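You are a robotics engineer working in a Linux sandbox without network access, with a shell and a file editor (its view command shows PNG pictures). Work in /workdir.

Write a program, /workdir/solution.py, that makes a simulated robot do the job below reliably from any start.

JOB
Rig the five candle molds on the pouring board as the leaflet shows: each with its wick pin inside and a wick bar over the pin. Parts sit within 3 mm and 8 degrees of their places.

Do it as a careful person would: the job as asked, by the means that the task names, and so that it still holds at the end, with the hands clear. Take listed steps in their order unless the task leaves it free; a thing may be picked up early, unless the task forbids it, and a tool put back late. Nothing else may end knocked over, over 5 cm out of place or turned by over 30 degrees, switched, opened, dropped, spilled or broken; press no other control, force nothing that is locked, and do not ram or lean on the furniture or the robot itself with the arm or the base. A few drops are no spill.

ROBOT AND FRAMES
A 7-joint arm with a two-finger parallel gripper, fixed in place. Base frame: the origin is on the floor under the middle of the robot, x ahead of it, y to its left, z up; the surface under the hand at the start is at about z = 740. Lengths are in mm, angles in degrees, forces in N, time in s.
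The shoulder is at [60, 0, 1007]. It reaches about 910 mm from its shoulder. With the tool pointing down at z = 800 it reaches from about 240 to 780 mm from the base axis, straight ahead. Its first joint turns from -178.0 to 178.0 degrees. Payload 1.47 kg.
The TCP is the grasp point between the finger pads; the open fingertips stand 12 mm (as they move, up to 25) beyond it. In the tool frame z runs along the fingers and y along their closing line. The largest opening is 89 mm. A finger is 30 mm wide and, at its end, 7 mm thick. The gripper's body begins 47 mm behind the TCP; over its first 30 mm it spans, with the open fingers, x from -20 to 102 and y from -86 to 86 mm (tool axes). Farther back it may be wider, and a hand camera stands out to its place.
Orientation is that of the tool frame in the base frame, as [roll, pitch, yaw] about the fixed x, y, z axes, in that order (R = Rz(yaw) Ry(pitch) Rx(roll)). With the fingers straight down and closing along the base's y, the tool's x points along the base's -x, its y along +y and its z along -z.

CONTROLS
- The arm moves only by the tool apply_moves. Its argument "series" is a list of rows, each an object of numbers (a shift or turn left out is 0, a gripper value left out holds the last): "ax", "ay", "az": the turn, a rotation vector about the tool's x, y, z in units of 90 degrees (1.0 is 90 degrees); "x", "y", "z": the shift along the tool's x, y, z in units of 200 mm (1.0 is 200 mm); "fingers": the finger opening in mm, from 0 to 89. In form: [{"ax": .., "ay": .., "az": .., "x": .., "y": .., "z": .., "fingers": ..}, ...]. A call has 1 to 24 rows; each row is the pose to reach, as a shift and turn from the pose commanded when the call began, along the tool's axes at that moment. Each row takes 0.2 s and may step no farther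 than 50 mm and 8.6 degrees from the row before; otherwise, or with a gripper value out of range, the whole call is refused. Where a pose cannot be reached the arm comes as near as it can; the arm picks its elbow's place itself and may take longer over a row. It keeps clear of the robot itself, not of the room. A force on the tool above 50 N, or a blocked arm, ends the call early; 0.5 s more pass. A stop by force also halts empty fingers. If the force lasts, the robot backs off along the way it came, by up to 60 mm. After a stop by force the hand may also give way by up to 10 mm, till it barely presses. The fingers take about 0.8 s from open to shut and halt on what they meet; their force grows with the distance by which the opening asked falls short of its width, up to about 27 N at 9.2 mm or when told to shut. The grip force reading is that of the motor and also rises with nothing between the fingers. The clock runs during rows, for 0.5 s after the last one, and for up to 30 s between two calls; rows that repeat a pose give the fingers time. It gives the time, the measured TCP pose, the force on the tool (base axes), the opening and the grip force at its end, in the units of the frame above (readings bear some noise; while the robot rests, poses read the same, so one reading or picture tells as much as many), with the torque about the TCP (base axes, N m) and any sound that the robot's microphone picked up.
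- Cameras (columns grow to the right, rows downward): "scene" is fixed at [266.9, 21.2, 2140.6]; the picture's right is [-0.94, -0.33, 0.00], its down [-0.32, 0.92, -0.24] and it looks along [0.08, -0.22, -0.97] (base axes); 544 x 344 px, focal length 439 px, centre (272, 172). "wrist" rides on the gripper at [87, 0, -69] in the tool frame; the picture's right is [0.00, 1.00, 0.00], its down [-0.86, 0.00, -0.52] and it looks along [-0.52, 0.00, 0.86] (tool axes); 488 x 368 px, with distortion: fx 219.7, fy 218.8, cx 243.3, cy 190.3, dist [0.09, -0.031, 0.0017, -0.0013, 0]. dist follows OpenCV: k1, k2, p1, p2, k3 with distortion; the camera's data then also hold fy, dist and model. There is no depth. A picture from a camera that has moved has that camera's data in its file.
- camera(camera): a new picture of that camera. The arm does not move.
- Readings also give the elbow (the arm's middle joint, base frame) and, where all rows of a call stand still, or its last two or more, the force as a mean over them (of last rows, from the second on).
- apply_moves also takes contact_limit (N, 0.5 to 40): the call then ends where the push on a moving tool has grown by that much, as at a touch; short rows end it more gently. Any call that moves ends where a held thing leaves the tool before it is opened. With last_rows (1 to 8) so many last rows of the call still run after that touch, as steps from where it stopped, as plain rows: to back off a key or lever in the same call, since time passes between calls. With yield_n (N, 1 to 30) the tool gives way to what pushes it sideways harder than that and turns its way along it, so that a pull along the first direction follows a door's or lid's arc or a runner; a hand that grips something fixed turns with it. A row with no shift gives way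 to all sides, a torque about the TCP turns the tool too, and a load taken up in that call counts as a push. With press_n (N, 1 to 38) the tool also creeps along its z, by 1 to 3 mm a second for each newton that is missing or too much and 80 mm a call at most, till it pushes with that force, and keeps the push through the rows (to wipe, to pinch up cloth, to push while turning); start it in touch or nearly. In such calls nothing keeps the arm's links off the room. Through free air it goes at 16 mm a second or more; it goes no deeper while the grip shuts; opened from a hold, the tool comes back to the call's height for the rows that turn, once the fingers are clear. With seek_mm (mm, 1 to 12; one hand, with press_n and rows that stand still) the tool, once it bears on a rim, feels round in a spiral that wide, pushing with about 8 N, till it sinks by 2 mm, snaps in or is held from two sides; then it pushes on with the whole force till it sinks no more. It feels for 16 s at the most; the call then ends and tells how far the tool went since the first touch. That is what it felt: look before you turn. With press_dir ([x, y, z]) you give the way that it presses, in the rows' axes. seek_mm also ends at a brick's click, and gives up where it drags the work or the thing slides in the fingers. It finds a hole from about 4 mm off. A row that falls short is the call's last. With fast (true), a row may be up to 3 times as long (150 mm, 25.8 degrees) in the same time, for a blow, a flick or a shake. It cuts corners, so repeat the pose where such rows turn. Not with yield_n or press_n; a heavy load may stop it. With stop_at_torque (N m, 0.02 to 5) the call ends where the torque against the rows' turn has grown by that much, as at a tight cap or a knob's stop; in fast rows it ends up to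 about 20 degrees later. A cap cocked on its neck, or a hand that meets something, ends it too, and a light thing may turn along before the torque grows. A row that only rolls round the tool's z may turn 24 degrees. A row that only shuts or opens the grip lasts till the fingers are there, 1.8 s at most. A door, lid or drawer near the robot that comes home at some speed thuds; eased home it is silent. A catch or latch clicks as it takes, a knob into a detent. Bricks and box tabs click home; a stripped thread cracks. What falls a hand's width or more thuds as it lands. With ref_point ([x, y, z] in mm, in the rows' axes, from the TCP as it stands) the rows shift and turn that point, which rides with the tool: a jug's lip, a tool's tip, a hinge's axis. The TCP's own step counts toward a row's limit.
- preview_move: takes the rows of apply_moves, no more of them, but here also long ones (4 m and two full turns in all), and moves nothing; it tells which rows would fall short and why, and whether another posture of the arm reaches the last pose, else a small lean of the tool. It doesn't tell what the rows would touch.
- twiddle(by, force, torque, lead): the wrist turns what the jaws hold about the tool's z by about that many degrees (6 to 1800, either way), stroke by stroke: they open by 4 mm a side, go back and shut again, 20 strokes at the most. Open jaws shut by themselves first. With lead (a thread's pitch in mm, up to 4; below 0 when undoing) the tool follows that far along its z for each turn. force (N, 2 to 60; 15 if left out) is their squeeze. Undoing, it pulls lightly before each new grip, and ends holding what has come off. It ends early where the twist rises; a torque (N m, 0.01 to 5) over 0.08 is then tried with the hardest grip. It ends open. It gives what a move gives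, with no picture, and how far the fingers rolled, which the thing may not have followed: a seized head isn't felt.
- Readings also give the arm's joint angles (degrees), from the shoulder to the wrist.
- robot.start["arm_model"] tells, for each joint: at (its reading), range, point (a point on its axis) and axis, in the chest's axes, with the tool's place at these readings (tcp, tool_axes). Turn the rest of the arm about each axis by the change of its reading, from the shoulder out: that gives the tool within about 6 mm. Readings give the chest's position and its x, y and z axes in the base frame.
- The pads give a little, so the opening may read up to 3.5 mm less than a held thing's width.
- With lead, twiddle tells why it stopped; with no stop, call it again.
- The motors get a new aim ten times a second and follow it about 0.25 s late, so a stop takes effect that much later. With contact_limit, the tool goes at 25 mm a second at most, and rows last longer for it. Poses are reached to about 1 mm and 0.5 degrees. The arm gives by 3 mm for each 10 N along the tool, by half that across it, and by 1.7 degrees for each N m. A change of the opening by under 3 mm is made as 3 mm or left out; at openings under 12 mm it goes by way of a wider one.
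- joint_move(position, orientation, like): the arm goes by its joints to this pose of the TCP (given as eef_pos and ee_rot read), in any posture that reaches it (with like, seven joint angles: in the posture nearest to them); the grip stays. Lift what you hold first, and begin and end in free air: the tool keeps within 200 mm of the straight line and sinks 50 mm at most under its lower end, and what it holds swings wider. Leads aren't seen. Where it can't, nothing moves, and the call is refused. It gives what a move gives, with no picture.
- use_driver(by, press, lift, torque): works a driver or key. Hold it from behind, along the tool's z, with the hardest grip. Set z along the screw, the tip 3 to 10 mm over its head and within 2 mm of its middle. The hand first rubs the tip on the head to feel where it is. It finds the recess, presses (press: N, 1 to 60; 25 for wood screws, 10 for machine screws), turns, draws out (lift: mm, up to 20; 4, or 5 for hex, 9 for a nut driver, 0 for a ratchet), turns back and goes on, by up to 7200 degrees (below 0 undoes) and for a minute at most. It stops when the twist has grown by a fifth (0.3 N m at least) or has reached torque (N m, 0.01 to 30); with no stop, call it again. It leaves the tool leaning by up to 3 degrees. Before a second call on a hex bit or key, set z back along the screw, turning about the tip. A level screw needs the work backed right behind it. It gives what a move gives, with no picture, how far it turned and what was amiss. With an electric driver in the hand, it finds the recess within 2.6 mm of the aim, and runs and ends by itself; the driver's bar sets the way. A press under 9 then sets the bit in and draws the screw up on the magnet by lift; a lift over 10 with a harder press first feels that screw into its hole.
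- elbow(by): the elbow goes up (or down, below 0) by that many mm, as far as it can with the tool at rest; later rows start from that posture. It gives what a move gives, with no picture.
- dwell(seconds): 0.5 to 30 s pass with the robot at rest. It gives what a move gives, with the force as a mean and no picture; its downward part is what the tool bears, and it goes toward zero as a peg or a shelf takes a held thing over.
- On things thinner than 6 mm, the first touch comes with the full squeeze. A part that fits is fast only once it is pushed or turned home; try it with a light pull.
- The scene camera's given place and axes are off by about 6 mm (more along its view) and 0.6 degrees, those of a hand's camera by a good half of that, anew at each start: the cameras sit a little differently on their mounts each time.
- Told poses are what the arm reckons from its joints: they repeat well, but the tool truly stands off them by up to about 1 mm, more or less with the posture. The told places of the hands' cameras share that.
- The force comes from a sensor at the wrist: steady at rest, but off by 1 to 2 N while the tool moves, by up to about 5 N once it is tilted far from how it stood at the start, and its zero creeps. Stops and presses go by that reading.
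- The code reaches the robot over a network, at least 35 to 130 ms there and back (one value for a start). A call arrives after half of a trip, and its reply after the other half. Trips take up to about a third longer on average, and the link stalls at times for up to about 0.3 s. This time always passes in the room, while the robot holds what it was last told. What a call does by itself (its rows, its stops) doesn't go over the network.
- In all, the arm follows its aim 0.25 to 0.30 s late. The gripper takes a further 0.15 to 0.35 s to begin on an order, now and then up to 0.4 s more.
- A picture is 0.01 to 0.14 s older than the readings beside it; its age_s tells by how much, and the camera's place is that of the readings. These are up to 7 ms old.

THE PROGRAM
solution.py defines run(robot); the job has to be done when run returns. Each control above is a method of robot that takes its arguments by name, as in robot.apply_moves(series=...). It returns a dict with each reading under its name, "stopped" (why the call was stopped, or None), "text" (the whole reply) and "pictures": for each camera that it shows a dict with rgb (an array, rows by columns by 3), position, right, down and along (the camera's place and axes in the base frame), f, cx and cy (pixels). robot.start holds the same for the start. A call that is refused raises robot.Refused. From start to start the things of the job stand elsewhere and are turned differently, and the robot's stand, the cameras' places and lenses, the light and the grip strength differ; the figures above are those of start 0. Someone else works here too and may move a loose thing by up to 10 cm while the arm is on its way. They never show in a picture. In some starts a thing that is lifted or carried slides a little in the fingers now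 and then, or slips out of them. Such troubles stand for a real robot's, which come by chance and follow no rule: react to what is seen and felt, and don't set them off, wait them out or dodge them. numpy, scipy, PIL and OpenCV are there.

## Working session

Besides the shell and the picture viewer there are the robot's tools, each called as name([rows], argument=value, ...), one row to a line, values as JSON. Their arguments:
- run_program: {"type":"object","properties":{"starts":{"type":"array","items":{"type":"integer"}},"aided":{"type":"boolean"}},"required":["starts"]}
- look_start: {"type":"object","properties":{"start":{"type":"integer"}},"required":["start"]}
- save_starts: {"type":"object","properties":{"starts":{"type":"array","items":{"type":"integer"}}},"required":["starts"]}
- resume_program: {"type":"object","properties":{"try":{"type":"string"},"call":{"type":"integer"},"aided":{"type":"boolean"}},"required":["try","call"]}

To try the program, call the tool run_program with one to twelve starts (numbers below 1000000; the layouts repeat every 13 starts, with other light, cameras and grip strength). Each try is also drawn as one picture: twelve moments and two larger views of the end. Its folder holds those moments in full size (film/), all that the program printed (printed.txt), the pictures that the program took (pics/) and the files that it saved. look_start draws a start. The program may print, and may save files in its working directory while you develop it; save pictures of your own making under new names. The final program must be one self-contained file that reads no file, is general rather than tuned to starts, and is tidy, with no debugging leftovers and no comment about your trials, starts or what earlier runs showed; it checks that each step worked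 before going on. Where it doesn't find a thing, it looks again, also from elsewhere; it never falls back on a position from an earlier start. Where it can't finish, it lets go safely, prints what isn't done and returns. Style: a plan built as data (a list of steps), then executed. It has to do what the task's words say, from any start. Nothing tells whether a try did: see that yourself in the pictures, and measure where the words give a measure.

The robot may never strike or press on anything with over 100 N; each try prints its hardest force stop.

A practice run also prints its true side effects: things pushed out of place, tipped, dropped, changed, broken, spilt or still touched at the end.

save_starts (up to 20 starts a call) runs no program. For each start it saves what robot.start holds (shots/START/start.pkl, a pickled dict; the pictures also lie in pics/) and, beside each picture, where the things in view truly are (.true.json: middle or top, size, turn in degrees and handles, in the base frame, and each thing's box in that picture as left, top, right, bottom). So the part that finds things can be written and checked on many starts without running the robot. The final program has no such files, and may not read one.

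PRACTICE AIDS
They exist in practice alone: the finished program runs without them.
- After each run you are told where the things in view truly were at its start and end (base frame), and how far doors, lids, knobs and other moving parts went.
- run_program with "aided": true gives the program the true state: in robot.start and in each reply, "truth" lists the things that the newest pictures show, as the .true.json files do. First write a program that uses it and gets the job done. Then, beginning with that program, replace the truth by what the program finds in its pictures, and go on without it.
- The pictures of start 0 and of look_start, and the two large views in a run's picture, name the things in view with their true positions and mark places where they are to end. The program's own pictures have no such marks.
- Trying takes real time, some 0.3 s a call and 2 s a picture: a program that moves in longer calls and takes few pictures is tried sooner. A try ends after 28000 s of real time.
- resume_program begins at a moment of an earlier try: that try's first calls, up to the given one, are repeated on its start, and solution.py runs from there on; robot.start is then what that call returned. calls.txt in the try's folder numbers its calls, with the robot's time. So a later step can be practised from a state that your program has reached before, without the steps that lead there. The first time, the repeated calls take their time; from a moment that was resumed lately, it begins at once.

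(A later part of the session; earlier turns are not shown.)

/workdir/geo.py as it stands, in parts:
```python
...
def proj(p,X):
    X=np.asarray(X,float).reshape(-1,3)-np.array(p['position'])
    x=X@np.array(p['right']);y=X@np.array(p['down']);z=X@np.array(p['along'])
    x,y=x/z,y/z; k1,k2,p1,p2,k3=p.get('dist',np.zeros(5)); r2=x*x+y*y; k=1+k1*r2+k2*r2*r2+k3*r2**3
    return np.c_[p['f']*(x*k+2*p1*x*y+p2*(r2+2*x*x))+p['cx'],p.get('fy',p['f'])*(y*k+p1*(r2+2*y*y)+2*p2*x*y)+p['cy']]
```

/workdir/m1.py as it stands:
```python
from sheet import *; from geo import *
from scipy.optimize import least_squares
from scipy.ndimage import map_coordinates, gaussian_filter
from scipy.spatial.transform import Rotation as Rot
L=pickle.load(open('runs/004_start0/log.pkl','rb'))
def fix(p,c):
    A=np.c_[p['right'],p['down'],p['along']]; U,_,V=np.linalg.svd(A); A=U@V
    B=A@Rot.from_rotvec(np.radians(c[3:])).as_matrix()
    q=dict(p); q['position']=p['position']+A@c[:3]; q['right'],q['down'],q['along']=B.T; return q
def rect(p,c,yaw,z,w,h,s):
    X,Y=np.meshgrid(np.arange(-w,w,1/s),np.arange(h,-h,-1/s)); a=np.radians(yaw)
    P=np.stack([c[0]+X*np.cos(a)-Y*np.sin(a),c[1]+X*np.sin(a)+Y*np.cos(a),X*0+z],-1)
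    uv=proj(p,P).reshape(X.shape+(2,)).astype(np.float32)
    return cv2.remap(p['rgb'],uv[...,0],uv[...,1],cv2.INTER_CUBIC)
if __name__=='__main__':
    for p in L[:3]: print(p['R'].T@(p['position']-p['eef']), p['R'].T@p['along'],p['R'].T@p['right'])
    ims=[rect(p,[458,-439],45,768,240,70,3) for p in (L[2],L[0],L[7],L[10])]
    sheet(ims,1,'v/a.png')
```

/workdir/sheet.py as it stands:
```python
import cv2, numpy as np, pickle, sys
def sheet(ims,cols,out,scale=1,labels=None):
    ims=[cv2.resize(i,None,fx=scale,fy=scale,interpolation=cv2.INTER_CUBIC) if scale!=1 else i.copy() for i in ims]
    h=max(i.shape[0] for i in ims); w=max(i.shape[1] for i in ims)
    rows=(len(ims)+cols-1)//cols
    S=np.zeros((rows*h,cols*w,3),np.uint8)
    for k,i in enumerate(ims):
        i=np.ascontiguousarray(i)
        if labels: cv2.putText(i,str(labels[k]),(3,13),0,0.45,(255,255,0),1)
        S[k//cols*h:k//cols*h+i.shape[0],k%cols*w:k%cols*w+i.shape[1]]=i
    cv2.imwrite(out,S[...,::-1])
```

View /workdir/v/a.png

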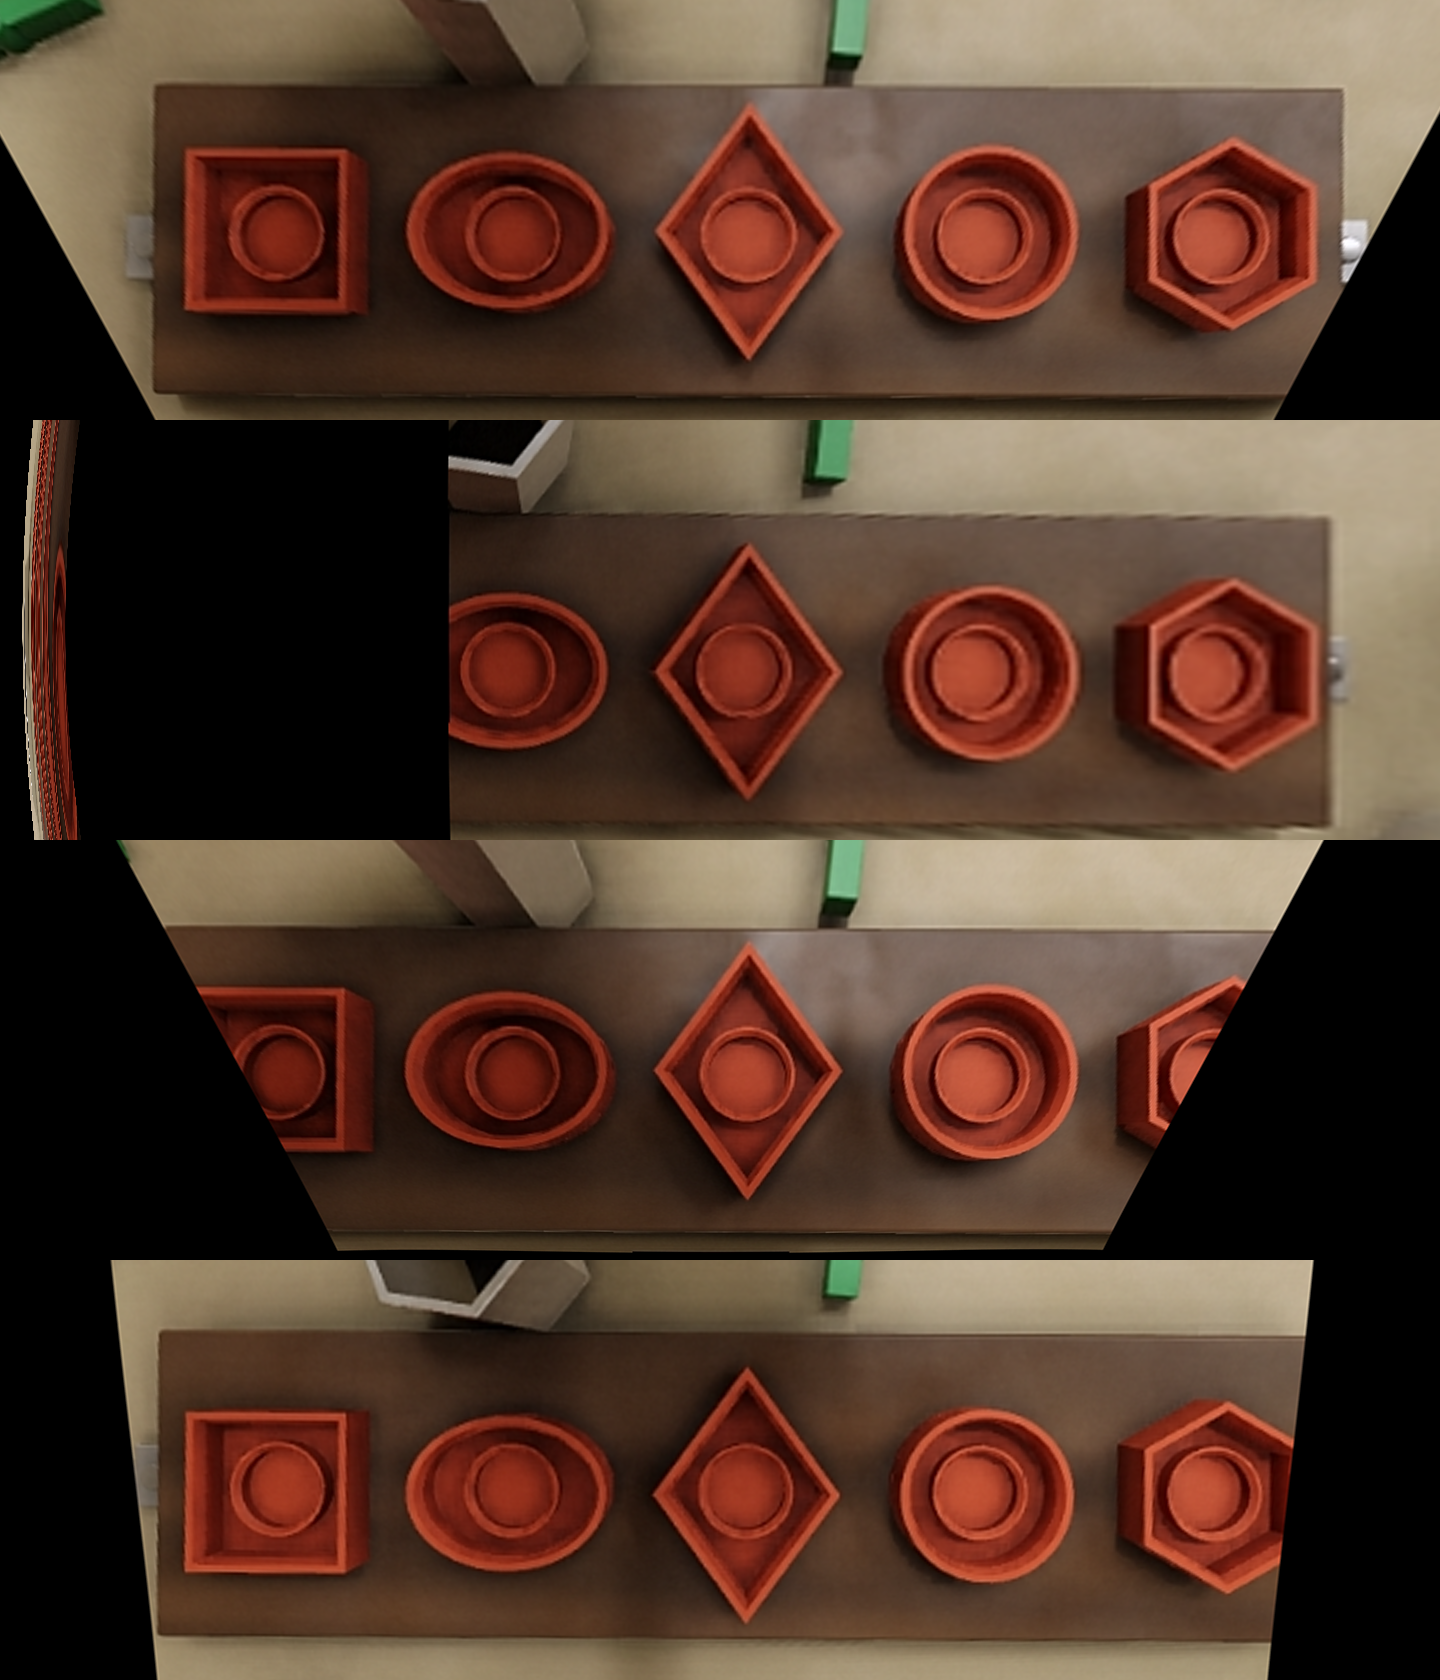

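```bash
cd /workdir; cat > m2.py <<'E'
from m1 import *
def poly(normals,dists,sp=2.,skip=2.):
    N=np.c_[np.cos(np.radians(normals)),np.sin(np.radians(normals))]; k=len(N); P=[];Q=[]
    V=[np.linalg.solve(np.array([N[i-1],N[i]]),[dists,dists]) for i in range(k)]
    for i in range(k):
        a,b=V[i],V[(i+1)%k]; t=np.linspace(.1,.9,72//k)[:,None]
        P.append(a+(b-a)*t); Q.append(np.tile(N[i],(len(t),1)))
    return np.vstack(P),np.vstack(Q)
def ell(a,b,g=0):
    t=np.linspace(0,2*np.pi,72,endpoint=False); N=np.c_[np.cos(t)/a,np.sin(t)/b]; N/=np.linalg.norm(N,axis=1)[:,None]
    return np.c_[a*np.cos(t),b*np.sin(t)]+g*N,N
def shape(k,a,b=0):
    if k=='square': return poly([0,90,180,270],a)
    if k=='hex': return poly(np.arange(6)*60,a)
    if k=='diamond': return poly([b,180-b,180+b,360-b],a)
    if k=='oval': return ell(a,b)
    return ell(a,a)
def place(P,x,y,z,yaw,vec=False):
    c,s=np.cos(np.radians(yaw)),np.sin(np.radians(yaw))
    Q=np.c_[c*P[:,0]-s*P[:,1],s*P[:,0]+c*P[:,1],0*P[:,0]]
    return Q if vec else Q+[x,y,z]
def edge(p,ch,X,N,sign,S):
    s=np.arange(-S,S+.01,.1); uv=proj(p,X[:,None]+s[None,:,None]*N[:,None]).reshape(len(X),-1,2)
    v=map_coordinates(ch,[uv[...,1],uv[...,0]],order=3,mode='nearest'); g=sign*np.gradient(gaussian_filter(v,(0,2)),axis=1)*10
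    i=g.argmax(1); r=np.arange(len(X)); m=uv[r,i]
    d=(X-p['position']); ok=(i>1)&(i<len(s)-2)&(m>3).all(1)&(m[:,0]<484)&(m[:,1]<235)&(d@p['along']>.58*np.linalg.norm(d,axis=1))&(g[r,i]>4)
    n=uv[:,-1]-uv[:,0]; t=proj(p,X+np.cross(N,[0,0,1.]))-proj(p,X); n=np.c_[t[:,1],-t[:,0]]; n/=np.linalg.norm(n,axis=1)[:,None]
    return m,n,ok
K=['square','oval','diamond','round','hex']
def model(v):
    X=[];N=[];S=[]
    dims=[(v[10],0),(v[11],v[12]),(v[13],v[14]),(v[15],0),(v[16],0)]
    for i,k in enumerate(K):
        for (P,Q),z,w in ((shape(k,*dims[i]),v[8],v[17]),(shape('round',v[18]),v[19],v[20])):
            for sg in (1,-1):
                X.append(place(P-sg*Q*w/2+[80*(i-2),0],v[6],v[7],z,v[9])); N.append(place(Q,0,0,0,v[9],True)); S.append(np.full(72,sg))
    return np.vstack(X),np.vstack(N),np.concatenate(S)
if __name__=='__main__':
    v=np.array([0,0,0,0,0,0,457.5,-439.5,768,44.8,25.5,32,24.5,23.5,36,27.5,26.5,3,15,760,1.6])
    V=L[:12]
    for it,S in enumerate((2,1.5,1.2,1,1,1)):
        X,N,sg=model(v); obs=[edge(fix(p,v[:6]),p['rgb'][...,0]-.5*p['rgb'][...,1],X,N,sg[:,None],S) for p in V]
        def res(v):
            X=model(v)[0]; return np.concatenate([((proj(fix(p,v[:6]),X)-m)*n).sum(1)[ok] for p,(m,n,ok) in zip(V,obs)])
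        r=least_squares(res,v,loss='cauchy',f_scale=.3); v=r.x
        print(np.round(v,2).tolist(),np.median(abs(r.fun)),len(r.fun))
    for p,(m,n,ok) in zip(V,obs):
        def res(u):
            w=v.copy(); w[6:10]+=u; return ((proj(fix(p,v[:6]),model(w)[0])-m)*n).sum(1)[ok]
        r=least_squares(res,np.zeros(4),loss='cauchy',f_scale=.3); print(p['name'],np.round(r.x,2),np.median(abs(r.fun)))
    c=v[:6]
    P=dict(square=([328,-127,90],21,0),round=([591,-22,0],22.5,0),diamond=([672,-200,-128],19.5,36),oval=([710,-311,-93],27,19.5),hex=([352,-445,-174],21.5,0))
    for k,(q,a,b) in P.items():
        V=[fix(p,c) for p in L if p['name'].startswith(k)]
        u=np.array([q[0],q[1],805,q[2],a,b,3.])
        def mm(u):
            A,Q=shape(k,u[4],u[5]); return np.vstack([place(A-s*Q*u[6]/2,*u[:4]) for s in (1,-1)]),np.vstack([place(Q,*u[:4],True)]*2),np.repeat([1,-1],72)
        for S in (2.5,2,1.2,1):
            X,N,sg=mm(u); obs=[edge(p,p['rgb'][...,2]*1.,X,N,sg[:,None],S) for p in V]
            res=lambda u:np.r_[np.concatenate([((proj(p,mm(u)[0])-m)*n).sum(1)[ok] for p,(m,n,ok) in zip(V,obs)]),(u[2]-805)*(.1 if len(V)>1 else 30)]
            r=least_squares(res,u,loss='cauchy',f_scale=.3); u=r.x
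        print(k,np.round(u,2),np.median(abs(r.fun)))
E
python3 m2.py
```

```text
[0.22, -2.34, 0.66, -0.28, -0.1, 0.02, 458.72, -439.53, 765.96, 44.68, 25.73, 31.68, 23.67, 23.62, 36.65, 27.07, 26.55, 2.72, 15.42, 758.88, 0.73] 1.1897029532226437 5359
[0.3, -4.11, 1.34, -0.55, -0.08, 0.08, 459.21, -439.98, 764.95, 44.63, 25.77, 32.1, 23.02, 24.14, 36.83, 26.38, 26.67, 2.83, 15.77, 758.5, 0.22] 0.8328951998737926 4835
[-0.0, -4.98, 1.31, -0.76, -0.03, 0.13, 459.55, -440.23, 765.0, 44.63, 25.7, 31.82, 22.72, 24.2, 36.32, 25.9, 26.67, 2.69, 15.98, 758.92, -0.14] 0.6350845161817069 4508
[-0.25, -5.54, 1.56, -0.88, 0.02, 0.13, 459.82, -440.35, 764.89, 44.68, 25.67, 32.0, 22.45, 24.22, 36.2, 25.57, 26.66, 2.62, 16.14, 758.99, -0.35] 0.49994043597120347 4323
[-0.3, -6.05, 1.73, -0.98, 0.01, 0.17, 460.1, -440.37, 764.66, 44.69, 25.7, 32.07, 22.13, 24.18, 35.95, 25.23, 26.65, 2.52, 16.31, 759.05, -0.68] 0.5026649715943587 4400
[-0.27, -6.18, 1.76, -1.01, -0.0, 0.19, 460.41, -440.43, 764.53, 44.73, 25.5, 32.07, 21.84, 24.21, 35.92, 24.85, 26.61, 2.52, 16.46, 759.23, -1.12] 0.4901211192193302 4516
board45 [ 0.05 -0.06  0.27  0.12] 0.33878194753057983
board90 [ 0.09  0.22 -0.77 -0.04] 0.46210969156797915
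board135 [-0.41  0.1   0.14 -0.01] 0.44168446663619315
board180 [0.22 0.26 0.29 0.07] 0.391497293932222
board225 [ 0.01 -0.01  0.05 -0.  ] 0.2935755624790566
seat0 [-0.24 -0.16  0.08  0.03] 0.6674712557566184
seat1 [-0.16 -0.18 -0.39 -0.03] 0.6502244375008327
seat2 [-0.1  -0.11 -0.16 -0.02] 0.6923205289158505
seat3 [-0.04 -0.04 -0.01 -0.07] 0.5593932756978901
seat4 [0.1  0.02 0.   0.01] 0.5209958388167104
boardlean [-0.07  0.14  0.49 -0.01] 0.5259811889471744
boardlean2 [ 0.04 -0.14  0.06  0.03] 0.34471609383460133
square [ 329.35 -127.3   809.3    89.38   21.34   -1.44    2.62] 0.22363843645981052
round [591.62 -19.93 805.   -32.32  68.73   0.    11.28] 1.3763643558206695e-09
diamond [ 675.11 -202.26  817.78 -128.71   16.53   36.15    2.54] 0.17164313170252005
oval [ 710.68 -308.4   805.    -93.71   25.98   18.59    2.8 ] 0.14711215374308553
hex [ 354.48 -442.86  801.   -173.98   21.27   -1.95    3.01] 0.16033323349525308
```

```bash
cd /workdir; sed -i 's/457.5,-439.5,768,44.8/469.5,-437.4,768,44.8/' m2.py; python3 m2.py
```

```text
[1.53, -1.0, -1.51, -0.24, 0.12, -0.1, 468.92, -439.36, 770.47, 44.9, 25.4, 31.97, 24.38, 23.84, 36.0, 27.36, 26.36, 2.72, 14.73, 763.81, 2.37] 0.4133212761976115 10122
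[2.37, -1.8, -2.11, -0.19, 0.15, -0.09, 469.08, -440.85, 770.61, 44.9, 25.41, 31.95, 24.4, 23.88, 35.97, 27.35, 26.36, 2.69, 14.78, 764.94, 2.58] 0.3072171918181957 10737
[2.77, -2.02, -2.51, -0.1, 0.17, -0.09, 469.21, -441.61, 770.74, 44.89, 25.43, 31.95, 24.42, 23.89, 35.97, 27.37, 26.36, 2.66, 14.8, 765.21, 2.63] 0.23431574655494952 11494
[3.05, -2.16, -2.83, -0.09, 0.16, -0.1, 469.3, -441.97, 770.94, 44.9, 25.43, 31.97, 24.4, 23.89, 35.98, 27.38, 26.36, 2.66, 14.78, 765.52, 2.68] 0.21279592584629334 11726
[3.07, -2.09, -2.96, -0.07, 0.16, -0.1, 469.32, -442.03, 771.08, 44.9, 25.42, 31.98, 24.4, 23.89, 35.98, 27.38, 26.37, 2.66, 14.77, 765.71, 2.72] 0.225824281507833 11690
[3.07, -2.07, -2.98, -0.07, 0.16, -0.1, 469.33, -442.03, 771.11, 44.9, 25.42, 31.99, 24.4, 23.9, 35.99, 27.39, 26.37, 2.66, 14.77, 765.74, 2.73] 0.23147075132050693 11646
board45 [ 0.05  0.05  0.   -0.01] 0.11577371502137021
board90 [-0.02  0.21  0.02 -0.01] 0.13302152115519134
board135 [ 0.25 -0.04 -0.02  0.02] 0.14647739294981862
board180 [ 0.05  0.03 -0.15 -0.  ] 0.1264462949834299
board225 [-0.21  0.35 -0.06 -0.04] 0.10090381248326871
seat0 [-0.11  0.05  0.09  0.04] 0.18796152820575127
seat1 [0.   0.02 0.04 0.  ] 0.17137032502808502
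seat2 [-0.06 -0.14  0.05  0.01] 0.18168633959511518
seat3 [ 0.02 -0.14 -0.01  0.  ] 0.1694693480504084
seat4 [ 0.    0.16 -0.03  0.01] 0.12471486078414346
boardlean [-0.38 -0.49  0.03 -0.05] 0.12627617557227314
boardlean2 [ 0.16 -0.18  0.1   0.03] 0.1693760766147147
square [ 3.2899e+02 -1.2733e+02  8.0543e+02  8.9390e+01  2.0200e+01  1.0000e-02
  2.7100e+00] 0.1497760247676163
round [591.47 -24.83 808.54  15.34  57.99   0.     6.27] 0.3150012253576123
diamond [ 672.34 -201.13  804.71 -128.43   18.89   36.09    2.89] 0.17018320391079078
oval [ 709.86 -311.66  805.    -93.37   27.06   19.37    2.94] 0.1507440613931395
hex [ 3.5198e+02 -4.4554e+02  8.0460e+02 -1.7369e+02  2.1490e+01  7.3000e-01
  3.0100e+00] 0.16068628901292126
```

```bash
cd /workdir; cat > m3.py <<'E'
from m2 import *
c=np.array([3.07,-2.07,-2.98,-0.07,0.16,-0.1]); b=np.array([469.33,-442.03]); t=np.array([np.cos(np.radians(44.9)),np.sin(np.radians(44.9))])
ims=[]
for i,k in ((5,0),(7,2),(8,3),(8,2),(8,4),(10,2)):
    p=fix(L[i],c); im=rect(p,b+t*80*(k-2),44.9,765.7,32,32,8)
    im=(255*(im/255.)**.8).astype(np.uint8)
    for r in (13,):
        for a in range(0,360,10): cv2.circle(im,(int(256+8*r*np.cos(np.radians(a))),int(256+8*r*np.sin(np.radians(a)))),1,(0,255,255),-1)
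    ims.append(im); print(p['position'][:2]-(b+t*80*(k-2)),p['position'][2])
    if i in(5,7) :
        im=rect(p,b+t*80*(k-2),44.9,765.7,32,32,8).astype(float)[...,0]
        pol=cv2.warpPolar(im,(256,360),(256,256),256,cv2.WARP_POLAR_LINEAR)
        print(np.round(np.r_[pol[:12],pol[-12:],pol[168:192]].mean(0)[80:160:2]).astype(int))
sheet(ims,3,'v/a.png')
E
python3 m3.py
```

```text
[ 19.28542779 -32.24550636] 926.3739663437798
[120 118 116 113 112 110 109 108 107 105 102 100  98 101 108 116 123 128
 131 134 138 142 141 133 116  92  71  56  46  43  44  43  43  42  42  41
  41  40  40  40]
[ 19.8386937  -32.08464721] 925.5763817121674
[145 143 140 138 136 135 134 133 133 130 125 118 115 118 125 132 136 137
 142 153 166 177 179 170 151 127 106  91  86  83  82  82  81  81  80  78
  77  76  74  72]
[ 20.10959723 -32.36035389] 925.6530521839343
[76.77678425 24.10937177] 925.6530521839343
[-36.55758979 -88.83007954] 925.6530521839343
[-37.21892289  23.08717322] 959.7538766811336
```

View /workdir/v/a.png

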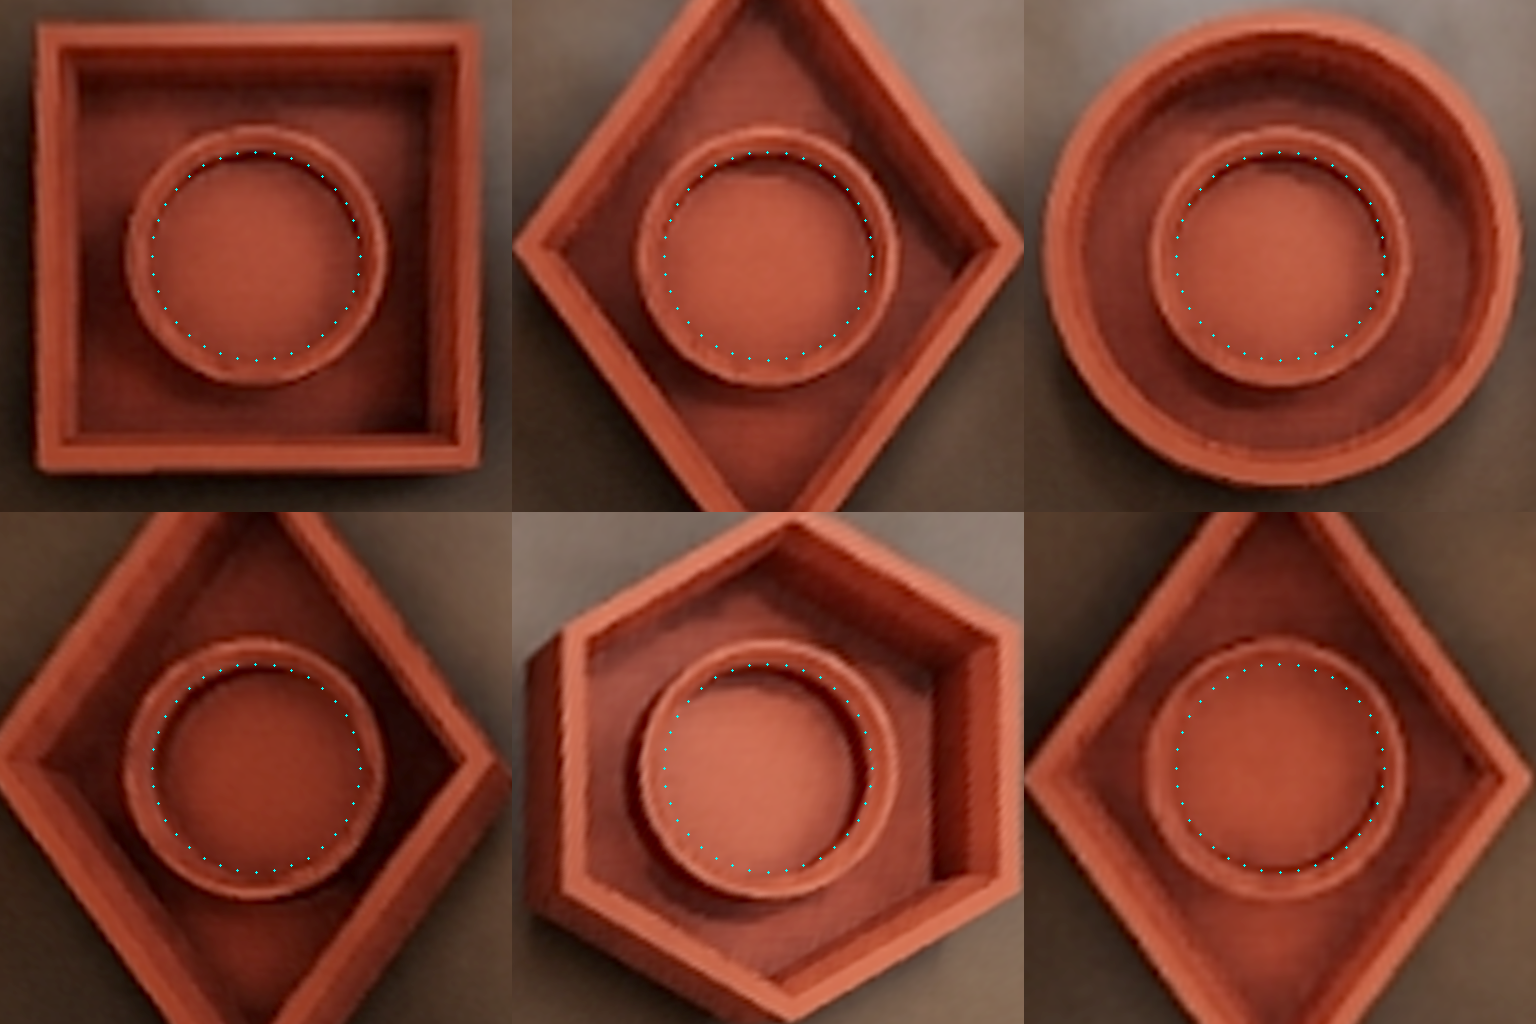

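```bash
cd /workdir; cat > m4.py <<'E'
from m1 import *
ims=[]; allp=[]
for i in range(13):
    s=pickle.load(open(f'shots/{i}/start.pkl','rb')); p=s['pictures']['scene']
    im=p['rgb'].astype(int); m=((im[...,0]>2.2*im[...,1])&(im[...,0]>90)).astype(np.uint8)
    n,l,st,c=cv2.connectedComponentsWithStats(m)
    k=[j for j in range(1,n) if st[j,4]>60]
    P=onz(p,c[k],765)[:,:2]; C=P.mean(0); d=np.linalg.svd(P-C)[2][0]
    if d[1]<0: d=-d
    if i==7: C=P[0]-d*160
    yaw=np.degrees(np.arctan2(d[1],d[0])); nn=np.array([-d[1],d[0]])
    T=json.load(open(f'shots/{i}/pics/000_scene.true.json'))['things']
    q=np.array([[(np.array(t['centre'][:2])-C)@d,(np.array(t['centre'][:2])-C)@nn] for t in T[:15]])
    print(i,C.round(),round(yaw,1),q.min(0).round(),q.max(0).round(),'base',np.round([(np.array([60,0])-C)@d,(np.array([60,0])-C)@nn]), 'behind',[(T[j]['name'][:8],q[j].round().tolist()) for j in range(15) if q[j,1]<0 and abs(q[j,0])<260])
    im=rect(p,C,yaw,740,700,520,.38); 
    for y in (-160,): cv2.line(im,(0,int((520-y)*.38)),(600,int((520-y)*.38)),(0,0,255))
    ims.append(im)
sheet(ims[:12],3,'v/a.png')
E
python3 m4.py
```

```text
0 [ 460. -440.] 46.0 [-359. -103.] [391. 312.] base [ 38. 593.] behind [('wick pin', [-158.0, -103.0])]
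1 [ 473. -436.] 44.8 [-313. -170.] [377. 227.] base [ 14. 601.] behind [('wick pin', [-237.0, -115.0]), ('oval mol', [5.0, -98.0]), ('wick bar', [91.0, -91.0])]
2 [ 510. -388.] 45.0 [-404. -123.] [395. 288.] base [-44. 592.] behind [('square m', [172.0, -96.0]), ('wick bar', [20.0, -112.0])]
3 [ 458. -441.] 43.8 [-392. -132.] [362. 225.] base [ 17. 594.] behind [('wick pin', [-140.0, -112.0]), ('wick bar', [7.0, -100.0])]
4 [646. -28.] 90.8 [-391. -187.] [323. 217.] base [ 36. 586.] behind [('oval mol', [128.0, -110.0]), ('square m', [5.0, -94.0]), ('wick bar', [-197.0, -103.0])]
5 [ 470. -442.] 44.6 [-382. -191.] [364. 286.] base [ 18. 603.] behind [('hexagona', [58.0, -99.0]), ('wick bar', [-45.0, -96.0])]
6 [ 517. -409.] 45.5 [-335.  -90.] [383. 232.] base [-29. 613.] behind [('oval mol', [97.0, -90.0]), ('wick bar', [-49.0, -87.0])]
7 [ 435. -482.] 44.5 [-278. -193.] [355. 266.] base [ 70. 607.] behind [('wick pin', [-257.0, -89.0]), ('wick pin', [-58.0, -71.0]), ('wick bar', [82.0, -95.0])]
8 [644. -34.] 90.1 [-354. -130.] [333. 247.] base [ 36. 584.] behind [('wick pin', [-233.0, -114.0]), ('hexagona', [254.0, -92.0]), ('square m', [-30.0, -100.0]), ('wick bar', [-134.0, -98.0])]
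9 [ 558. -366.] 44.6 [-453. -105.] [353. 251.] base [-97. 610.] behind [('hexagona', [-72.0, -94.0]), ('round mo', [145.0, -82.0])]
10 [683.  12.] 89.5 [-418. -107.] [397. 231.] base [-17. 623.] behind [('wick pin', [-232.0, -102.0]), ('oval mol', [250.0, -98.0]), ('wick bar', [-7.0, -107.0])]
11 [654.  84.] 90.3 [-436. -155.] [366. 284.] base [-81. 595.] behind [('square m', [164.0, -92.0]), ('wick bar', [-112.0, -87.0]), ('wick bar', [15.0, -100.0])]
12 [ 433. -478.] 45.1 [-410. -113.] [389. 221.] base [ 75. 602.] behind [('wick pin', [-93.0, -68.0]), ('wick bar', [-3.0, -110.0])]
```

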